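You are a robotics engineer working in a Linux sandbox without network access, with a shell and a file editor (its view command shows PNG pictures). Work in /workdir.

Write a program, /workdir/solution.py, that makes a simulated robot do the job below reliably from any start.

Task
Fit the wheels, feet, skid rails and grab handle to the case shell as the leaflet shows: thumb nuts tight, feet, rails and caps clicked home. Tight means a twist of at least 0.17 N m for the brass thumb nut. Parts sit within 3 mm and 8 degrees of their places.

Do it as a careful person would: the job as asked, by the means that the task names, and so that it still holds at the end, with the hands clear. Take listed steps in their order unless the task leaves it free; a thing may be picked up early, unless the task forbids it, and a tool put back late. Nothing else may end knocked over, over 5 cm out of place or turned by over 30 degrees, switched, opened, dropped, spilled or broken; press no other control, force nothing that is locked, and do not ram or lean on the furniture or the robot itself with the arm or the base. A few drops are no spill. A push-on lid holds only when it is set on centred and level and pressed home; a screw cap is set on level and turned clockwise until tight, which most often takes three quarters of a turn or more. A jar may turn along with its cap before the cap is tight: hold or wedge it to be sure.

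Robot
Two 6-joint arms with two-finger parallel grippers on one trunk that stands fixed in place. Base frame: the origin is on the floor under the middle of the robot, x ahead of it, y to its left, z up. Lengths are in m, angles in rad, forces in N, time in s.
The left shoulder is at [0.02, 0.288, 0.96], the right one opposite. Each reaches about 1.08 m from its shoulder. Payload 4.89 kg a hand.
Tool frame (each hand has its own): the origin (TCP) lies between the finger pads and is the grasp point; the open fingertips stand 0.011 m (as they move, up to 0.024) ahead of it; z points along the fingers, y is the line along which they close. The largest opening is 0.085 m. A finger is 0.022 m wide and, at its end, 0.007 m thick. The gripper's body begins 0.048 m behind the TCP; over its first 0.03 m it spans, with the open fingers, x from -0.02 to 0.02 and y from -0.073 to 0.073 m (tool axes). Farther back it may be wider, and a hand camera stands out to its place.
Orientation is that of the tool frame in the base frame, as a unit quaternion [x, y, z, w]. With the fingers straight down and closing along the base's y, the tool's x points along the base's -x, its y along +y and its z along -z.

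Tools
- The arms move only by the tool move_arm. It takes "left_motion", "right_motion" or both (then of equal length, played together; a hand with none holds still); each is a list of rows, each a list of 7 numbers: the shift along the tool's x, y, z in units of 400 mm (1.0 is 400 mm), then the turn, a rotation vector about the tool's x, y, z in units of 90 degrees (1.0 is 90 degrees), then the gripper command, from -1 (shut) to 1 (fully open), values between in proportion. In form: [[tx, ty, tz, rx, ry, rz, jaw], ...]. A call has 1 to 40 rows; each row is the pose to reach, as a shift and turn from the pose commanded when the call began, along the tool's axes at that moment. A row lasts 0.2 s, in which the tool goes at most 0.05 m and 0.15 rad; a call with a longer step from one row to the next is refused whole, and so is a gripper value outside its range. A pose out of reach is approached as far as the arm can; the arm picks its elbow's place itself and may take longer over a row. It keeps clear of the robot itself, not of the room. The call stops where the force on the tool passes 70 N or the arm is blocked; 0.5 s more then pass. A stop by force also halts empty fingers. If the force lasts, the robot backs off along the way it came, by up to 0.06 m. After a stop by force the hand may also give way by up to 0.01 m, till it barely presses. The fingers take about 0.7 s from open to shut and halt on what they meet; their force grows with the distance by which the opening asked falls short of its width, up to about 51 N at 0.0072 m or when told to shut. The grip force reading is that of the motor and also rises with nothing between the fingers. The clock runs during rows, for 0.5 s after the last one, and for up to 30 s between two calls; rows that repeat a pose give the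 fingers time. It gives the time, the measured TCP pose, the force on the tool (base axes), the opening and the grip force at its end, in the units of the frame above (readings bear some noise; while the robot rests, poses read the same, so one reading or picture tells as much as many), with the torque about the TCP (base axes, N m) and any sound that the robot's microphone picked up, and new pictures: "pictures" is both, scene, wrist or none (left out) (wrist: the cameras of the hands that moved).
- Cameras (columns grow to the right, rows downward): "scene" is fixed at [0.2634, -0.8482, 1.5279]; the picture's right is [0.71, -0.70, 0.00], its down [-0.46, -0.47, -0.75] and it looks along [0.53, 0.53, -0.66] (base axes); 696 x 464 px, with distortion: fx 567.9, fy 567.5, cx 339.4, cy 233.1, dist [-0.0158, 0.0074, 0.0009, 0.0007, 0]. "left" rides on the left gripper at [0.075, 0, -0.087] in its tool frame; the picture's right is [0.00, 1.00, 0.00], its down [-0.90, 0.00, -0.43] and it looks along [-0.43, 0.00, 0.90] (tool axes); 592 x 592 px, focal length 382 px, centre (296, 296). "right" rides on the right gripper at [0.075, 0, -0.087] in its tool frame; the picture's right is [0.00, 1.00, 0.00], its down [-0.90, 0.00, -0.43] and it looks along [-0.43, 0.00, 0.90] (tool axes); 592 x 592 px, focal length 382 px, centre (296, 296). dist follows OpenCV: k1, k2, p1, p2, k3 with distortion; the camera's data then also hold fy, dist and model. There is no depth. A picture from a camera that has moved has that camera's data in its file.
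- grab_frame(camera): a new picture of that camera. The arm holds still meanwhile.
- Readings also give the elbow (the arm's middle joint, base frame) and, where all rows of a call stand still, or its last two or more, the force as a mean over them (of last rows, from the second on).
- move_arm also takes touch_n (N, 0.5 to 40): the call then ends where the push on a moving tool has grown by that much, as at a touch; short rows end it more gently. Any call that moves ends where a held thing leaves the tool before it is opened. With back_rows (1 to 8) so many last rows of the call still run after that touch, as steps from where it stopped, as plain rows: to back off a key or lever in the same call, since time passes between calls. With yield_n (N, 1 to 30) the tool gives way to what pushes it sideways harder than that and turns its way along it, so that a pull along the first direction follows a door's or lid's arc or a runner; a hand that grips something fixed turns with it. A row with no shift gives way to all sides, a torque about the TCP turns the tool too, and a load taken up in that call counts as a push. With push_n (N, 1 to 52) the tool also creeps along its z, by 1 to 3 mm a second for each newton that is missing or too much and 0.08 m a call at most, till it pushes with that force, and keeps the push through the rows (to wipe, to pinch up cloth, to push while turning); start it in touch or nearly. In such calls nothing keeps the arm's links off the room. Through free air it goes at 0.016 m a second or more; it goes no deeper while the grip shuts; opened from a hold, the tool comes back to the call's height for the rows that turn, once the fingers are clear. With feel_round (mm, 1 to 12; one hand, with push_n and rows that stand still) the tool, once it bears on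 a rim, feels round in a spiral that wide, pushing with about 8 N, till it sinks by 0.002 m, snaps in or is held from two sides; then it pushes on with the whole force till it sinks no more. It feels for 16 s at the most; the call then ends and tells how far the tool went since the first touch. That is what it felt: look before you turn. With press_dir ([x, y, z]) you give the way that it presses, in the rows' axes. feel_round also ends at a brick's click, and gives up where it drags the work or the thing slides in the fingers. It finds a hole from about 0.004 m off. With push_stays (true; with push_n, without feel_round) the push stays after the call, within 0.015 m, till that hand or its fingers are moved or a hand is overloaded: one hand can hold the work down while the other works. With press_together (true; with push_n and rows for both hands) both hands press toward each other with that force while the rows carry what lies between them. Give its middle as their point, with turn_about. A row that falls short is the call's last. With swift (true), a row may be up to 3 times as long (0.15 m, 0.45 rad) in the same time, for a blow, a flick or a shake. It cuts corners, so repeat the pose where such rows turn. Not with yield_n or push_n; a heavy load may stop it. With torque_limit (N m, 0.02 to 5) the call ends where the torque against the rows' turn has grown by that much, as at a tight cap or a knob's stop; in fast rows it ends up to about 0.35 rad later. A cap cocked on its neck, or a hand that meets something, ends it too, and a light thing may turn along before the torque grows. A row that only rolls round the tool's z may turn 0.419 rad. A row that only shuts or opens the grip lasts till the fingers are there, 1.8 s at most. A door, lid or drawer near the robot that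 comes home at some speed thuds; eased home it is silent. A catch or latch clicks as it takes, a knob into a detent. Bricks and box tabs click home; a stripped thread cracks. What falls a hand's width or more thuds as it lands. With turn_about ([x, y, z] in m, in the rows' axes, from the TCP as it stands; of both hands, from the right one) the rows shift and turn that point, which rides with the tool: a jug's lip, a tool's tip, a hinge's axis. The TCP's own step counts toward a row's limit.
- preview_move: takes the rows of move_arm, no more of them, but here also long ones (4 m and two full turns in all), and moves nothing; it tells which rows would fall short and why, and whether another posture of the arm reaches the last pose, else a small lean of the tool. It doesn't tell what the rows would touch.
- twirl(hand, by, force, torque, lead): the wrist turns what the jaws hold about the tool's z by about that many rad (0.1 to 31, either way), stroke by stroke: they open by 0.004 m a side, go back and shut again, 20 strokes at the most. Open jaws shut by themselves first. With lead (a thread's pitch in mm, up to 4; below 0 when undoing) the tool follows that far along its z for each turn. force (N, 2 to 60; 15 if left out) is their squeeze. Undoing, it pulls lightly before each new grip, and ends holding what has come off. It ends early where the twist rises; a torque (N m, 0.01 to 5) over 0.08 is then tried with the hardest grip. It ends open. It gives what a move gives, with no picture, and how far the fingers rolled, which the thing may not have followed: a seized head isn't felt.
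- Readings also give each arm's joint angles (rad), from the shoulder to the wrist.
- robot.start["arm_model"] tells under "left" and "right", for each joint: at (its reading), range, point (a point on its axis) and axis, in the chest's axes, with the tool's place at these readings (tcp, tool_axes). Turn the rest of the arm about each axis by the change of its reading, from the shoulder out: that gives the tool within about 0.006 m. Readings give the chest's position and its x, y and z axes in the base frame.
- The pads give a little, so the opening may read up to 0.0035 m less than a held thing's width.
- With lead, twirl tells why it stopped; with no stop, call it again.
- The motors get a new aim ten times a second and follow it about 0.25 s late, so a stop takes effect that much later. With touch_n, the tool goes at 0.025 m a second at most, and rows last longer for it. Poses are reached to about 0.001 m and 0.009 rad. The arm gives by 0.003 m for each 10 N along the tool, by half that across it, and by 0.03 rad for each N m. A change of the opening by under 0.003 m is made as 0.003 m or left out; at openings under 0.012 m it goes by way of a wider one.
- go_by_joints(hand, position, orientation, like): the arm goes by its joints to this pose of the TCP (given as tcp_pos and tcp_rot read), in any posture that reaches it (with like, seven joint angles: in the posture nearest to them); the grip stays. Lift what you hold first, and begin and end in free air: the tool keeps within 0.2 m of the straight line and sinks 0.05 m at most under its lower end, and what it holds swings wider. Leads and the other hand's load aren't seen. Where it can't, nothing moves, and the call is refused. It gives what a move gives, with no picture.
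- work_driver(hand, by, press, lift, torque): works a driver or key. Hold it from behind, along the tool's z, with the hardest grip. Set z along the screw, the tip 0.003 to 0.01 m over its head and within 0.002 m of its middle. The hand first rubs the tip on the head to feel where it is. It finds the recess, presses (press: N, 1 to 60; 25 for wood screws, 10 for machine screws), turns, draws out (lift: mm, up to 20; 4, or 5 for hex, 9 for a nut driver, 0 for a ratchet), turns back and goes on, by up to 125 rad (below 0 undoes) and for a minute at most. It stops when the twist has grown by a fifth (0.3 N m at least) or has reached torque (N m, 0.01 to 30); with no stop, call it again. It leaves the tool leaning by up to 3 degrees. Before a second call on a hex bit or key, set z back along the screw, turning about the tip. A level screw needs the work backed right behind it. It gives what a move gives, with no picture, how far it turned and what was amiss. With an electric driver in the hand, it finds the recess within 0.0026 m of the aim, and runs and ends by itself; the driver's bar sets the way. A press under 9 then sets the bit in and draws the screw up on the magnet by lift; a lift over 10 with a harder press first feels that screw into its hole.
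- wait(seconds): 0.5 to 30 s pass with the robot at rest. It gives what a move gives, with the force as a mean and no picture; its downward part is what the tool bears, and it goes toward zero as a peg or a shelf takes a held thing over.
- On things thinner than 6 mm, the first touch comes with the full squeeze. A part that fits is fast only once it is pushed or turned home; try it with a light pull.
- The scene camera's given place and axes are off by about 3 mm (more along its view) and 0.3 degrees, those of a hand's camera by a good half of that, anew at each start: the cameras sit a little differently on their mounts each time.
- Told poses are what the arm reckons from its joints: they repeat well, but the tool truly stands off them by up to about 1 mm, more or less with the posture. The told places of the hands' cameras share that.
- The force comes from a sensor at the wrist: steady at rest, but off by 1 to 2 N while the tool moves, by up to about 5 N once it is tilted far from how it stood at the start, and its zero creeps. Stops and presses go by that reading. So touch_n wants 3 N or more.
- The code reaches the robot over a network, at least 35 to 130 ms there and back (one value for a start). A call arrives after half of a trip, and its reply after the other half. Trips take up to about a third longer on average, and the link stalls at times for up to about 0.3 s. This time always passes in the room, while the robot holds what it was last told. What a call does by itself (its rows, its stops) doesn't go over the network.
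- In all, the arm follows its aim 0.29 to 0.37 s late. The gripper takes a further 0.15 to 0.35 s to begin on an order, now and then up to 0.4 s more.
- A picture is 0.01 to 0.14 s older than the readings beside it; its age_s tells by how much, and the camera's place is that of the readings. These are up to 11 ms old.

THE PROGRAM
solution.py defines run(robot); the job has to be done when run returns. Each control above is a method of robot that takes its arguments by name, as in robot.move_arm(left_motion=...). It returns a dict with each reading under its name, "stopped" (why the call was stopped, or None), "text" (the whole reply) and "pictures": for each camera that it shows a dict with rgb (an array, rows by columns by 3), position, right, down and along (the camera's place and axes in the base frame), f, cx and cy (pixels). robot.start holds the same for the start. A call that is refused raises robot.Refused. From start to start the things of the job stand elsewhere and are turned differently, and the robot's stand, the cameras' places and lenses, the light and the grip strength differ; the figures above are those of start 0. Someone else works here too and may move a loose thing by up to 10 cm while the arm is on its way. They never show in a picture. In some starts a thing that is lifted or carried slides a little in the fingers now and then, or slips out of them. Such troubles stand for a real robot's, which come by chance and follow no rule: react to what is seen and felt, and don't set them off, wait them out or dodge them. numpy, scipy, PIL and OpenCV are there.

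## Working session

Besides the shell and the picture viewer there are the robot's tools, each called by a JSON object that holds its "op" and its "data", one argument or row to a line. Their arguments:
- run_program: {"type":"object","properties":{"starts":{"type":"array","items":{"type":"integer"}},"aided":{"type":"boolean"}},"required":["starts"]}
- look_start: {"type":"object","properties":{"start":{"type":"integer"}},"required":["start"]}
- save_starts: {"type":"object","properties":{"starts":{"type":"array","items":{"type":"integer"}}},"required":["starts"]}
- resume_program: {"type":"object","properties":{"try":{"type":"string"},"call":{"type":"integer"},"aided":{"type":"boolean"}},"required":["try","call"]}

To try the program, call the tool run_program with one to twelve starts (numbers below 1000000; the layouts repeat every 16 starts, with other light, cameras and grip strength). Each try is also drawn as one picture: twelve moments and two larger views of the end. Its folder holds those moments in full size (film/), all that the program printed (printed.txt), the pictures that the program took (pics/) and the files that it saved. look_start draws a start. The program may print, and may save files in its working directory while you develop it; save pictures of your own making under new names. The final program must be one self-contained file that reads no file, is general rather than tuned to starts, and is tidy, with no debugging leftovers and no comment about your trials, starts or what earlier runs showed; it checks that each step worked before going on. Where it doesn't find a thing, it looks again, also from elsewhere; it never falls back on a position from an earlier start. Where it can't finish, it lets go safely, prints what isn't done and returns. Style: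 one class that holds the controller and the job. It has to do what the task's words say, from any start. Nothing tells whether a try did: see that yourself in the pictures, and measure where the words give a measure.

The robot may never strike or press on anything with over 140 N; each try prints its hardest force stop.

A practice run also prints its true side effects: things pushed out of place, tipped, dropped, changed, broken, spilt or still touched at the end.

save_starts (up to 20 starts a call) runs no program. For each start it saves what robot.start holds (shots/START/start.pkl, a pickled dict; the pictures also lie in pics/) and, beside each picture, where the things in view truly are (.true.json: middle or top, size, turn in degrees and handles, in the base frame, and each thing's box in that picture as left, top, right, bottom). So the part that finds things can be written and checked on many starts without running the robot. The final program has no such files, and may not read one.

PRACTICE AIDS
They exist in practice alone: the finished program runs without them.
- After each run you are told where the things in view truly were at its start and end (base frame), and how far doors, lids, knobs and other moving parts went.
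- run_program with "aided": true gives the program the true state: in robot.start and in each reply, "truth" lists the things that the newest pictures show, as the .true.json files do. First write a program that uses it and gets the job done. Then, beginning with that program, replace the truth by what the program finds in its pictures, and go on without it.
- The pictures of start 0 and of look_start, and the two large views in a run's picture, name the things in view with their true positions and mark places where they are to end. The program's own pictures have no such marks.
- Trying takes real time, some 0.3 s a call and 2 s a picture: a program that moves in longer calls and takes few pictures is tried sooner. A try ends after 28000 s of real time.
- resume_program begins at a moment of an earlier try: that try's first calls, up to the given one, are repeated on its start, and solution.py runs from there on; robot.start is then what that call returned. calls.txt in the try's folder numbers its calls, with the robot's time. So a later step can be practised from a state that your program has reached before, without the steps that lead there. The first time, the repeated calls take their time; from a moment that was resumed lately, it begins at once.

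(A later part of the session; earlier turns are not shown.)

View /workdir/v/a.png

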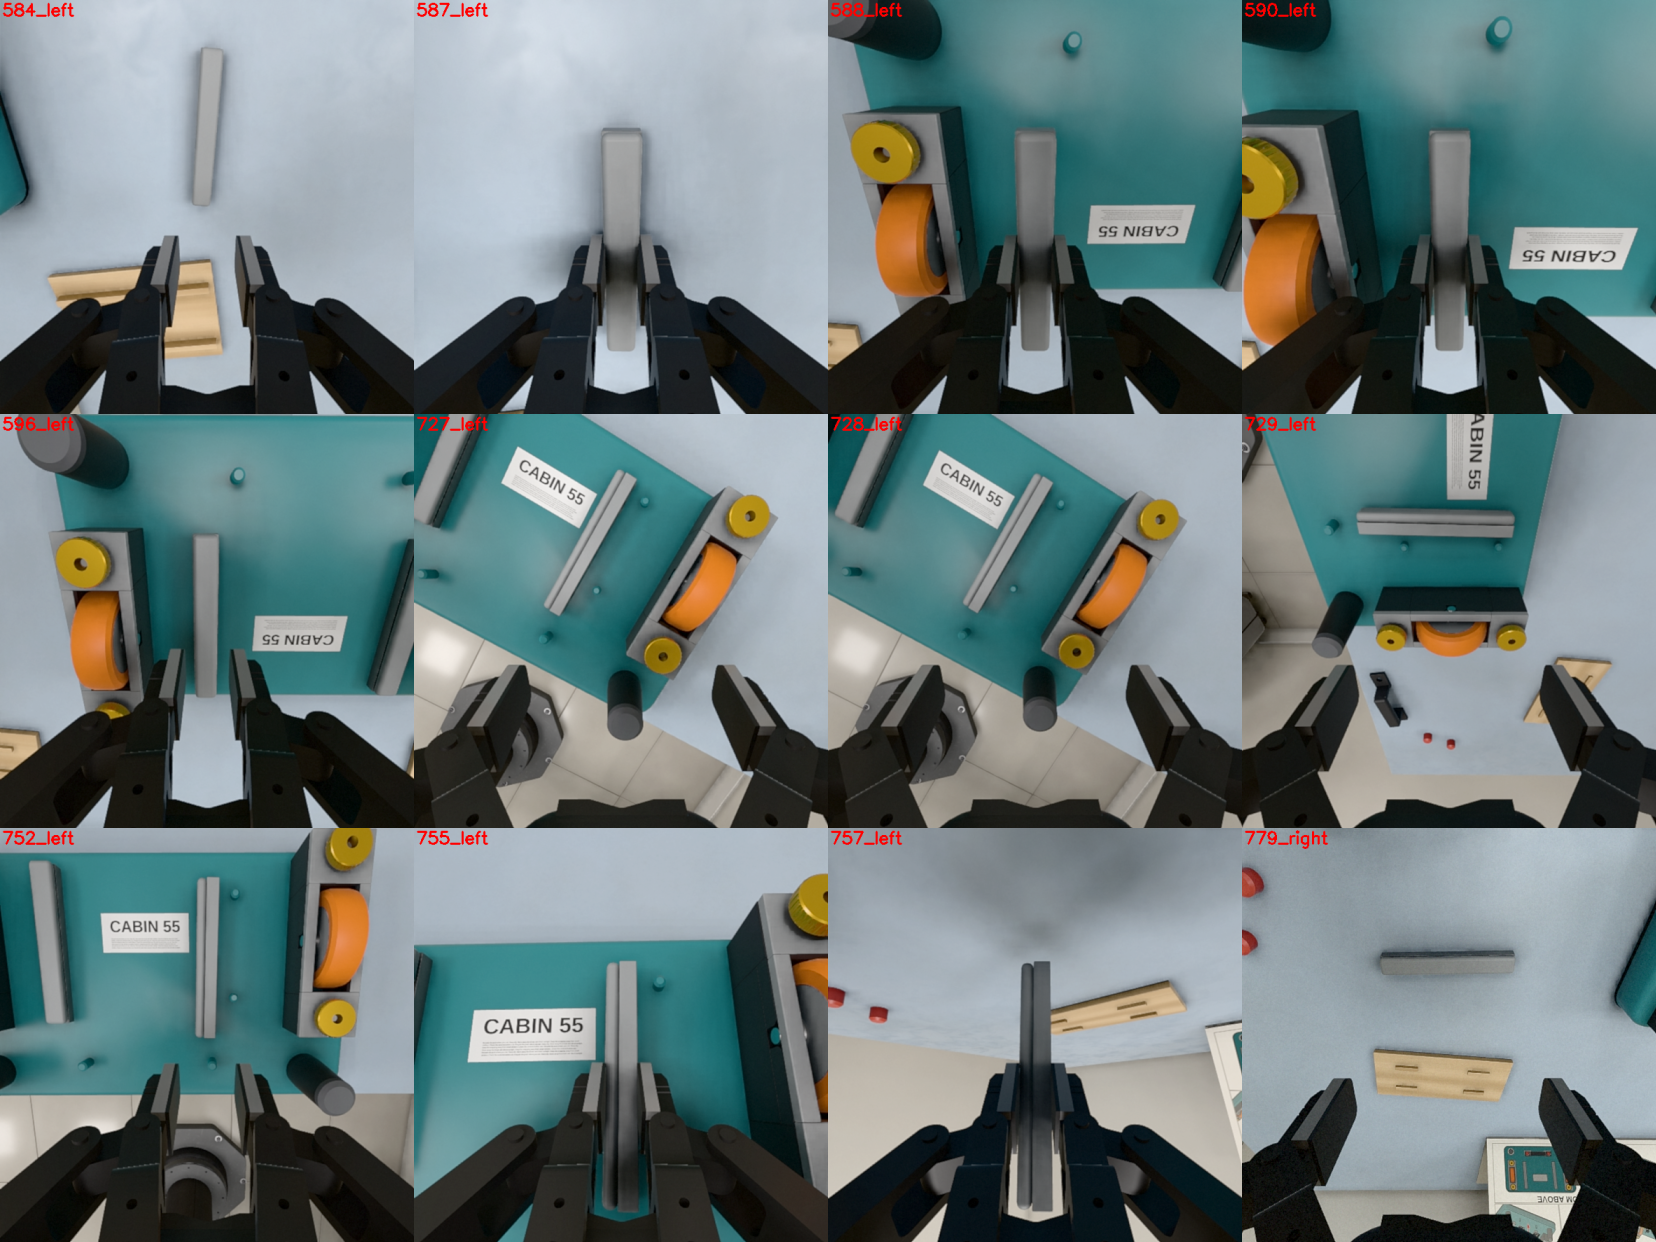

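```bash
cd /workdir; cmp solution.py runs/052_start131/solution.py && echo "same file as tried"; grep -n "^import\|^from\|^class \|^def run" solution.py; grep -nEi "open\(|pickle|truth|DEV|start [0-9]|trial|earlier run" solution.py; awk 'length>120' solution.py | wc -l; cat runs/052_*/printed.txt | sort | uniq -c
```

```text
same file as tried
7:import math
8:from functools import lru_cache
9:from itertools import product, takewhile
10:from types import SimpleNamespace as Record
12:import cv2
13:import numpy as np
14:from scipy.spatial import ConvexHull, KDTree
15:from scipy.spatial.transform import Rotation
1001:class CaseFitter:
2031:def run(robot):
0
     12 All parts are fitted.
      6 Setback: a part slipped from the left hand
     13 Setback: a part slipped from the right hand
      1 Setback: the handle has moved
      1 Setback: the housing has moved
      1 Setback: the rail does not click home
      1 Setback: the rail is not at its seat
      1 Setback: the shell is not where it was
      1 Setback: the thumb nut has moved
      1 Setback: the thumb nut has tilted in the fingers
```

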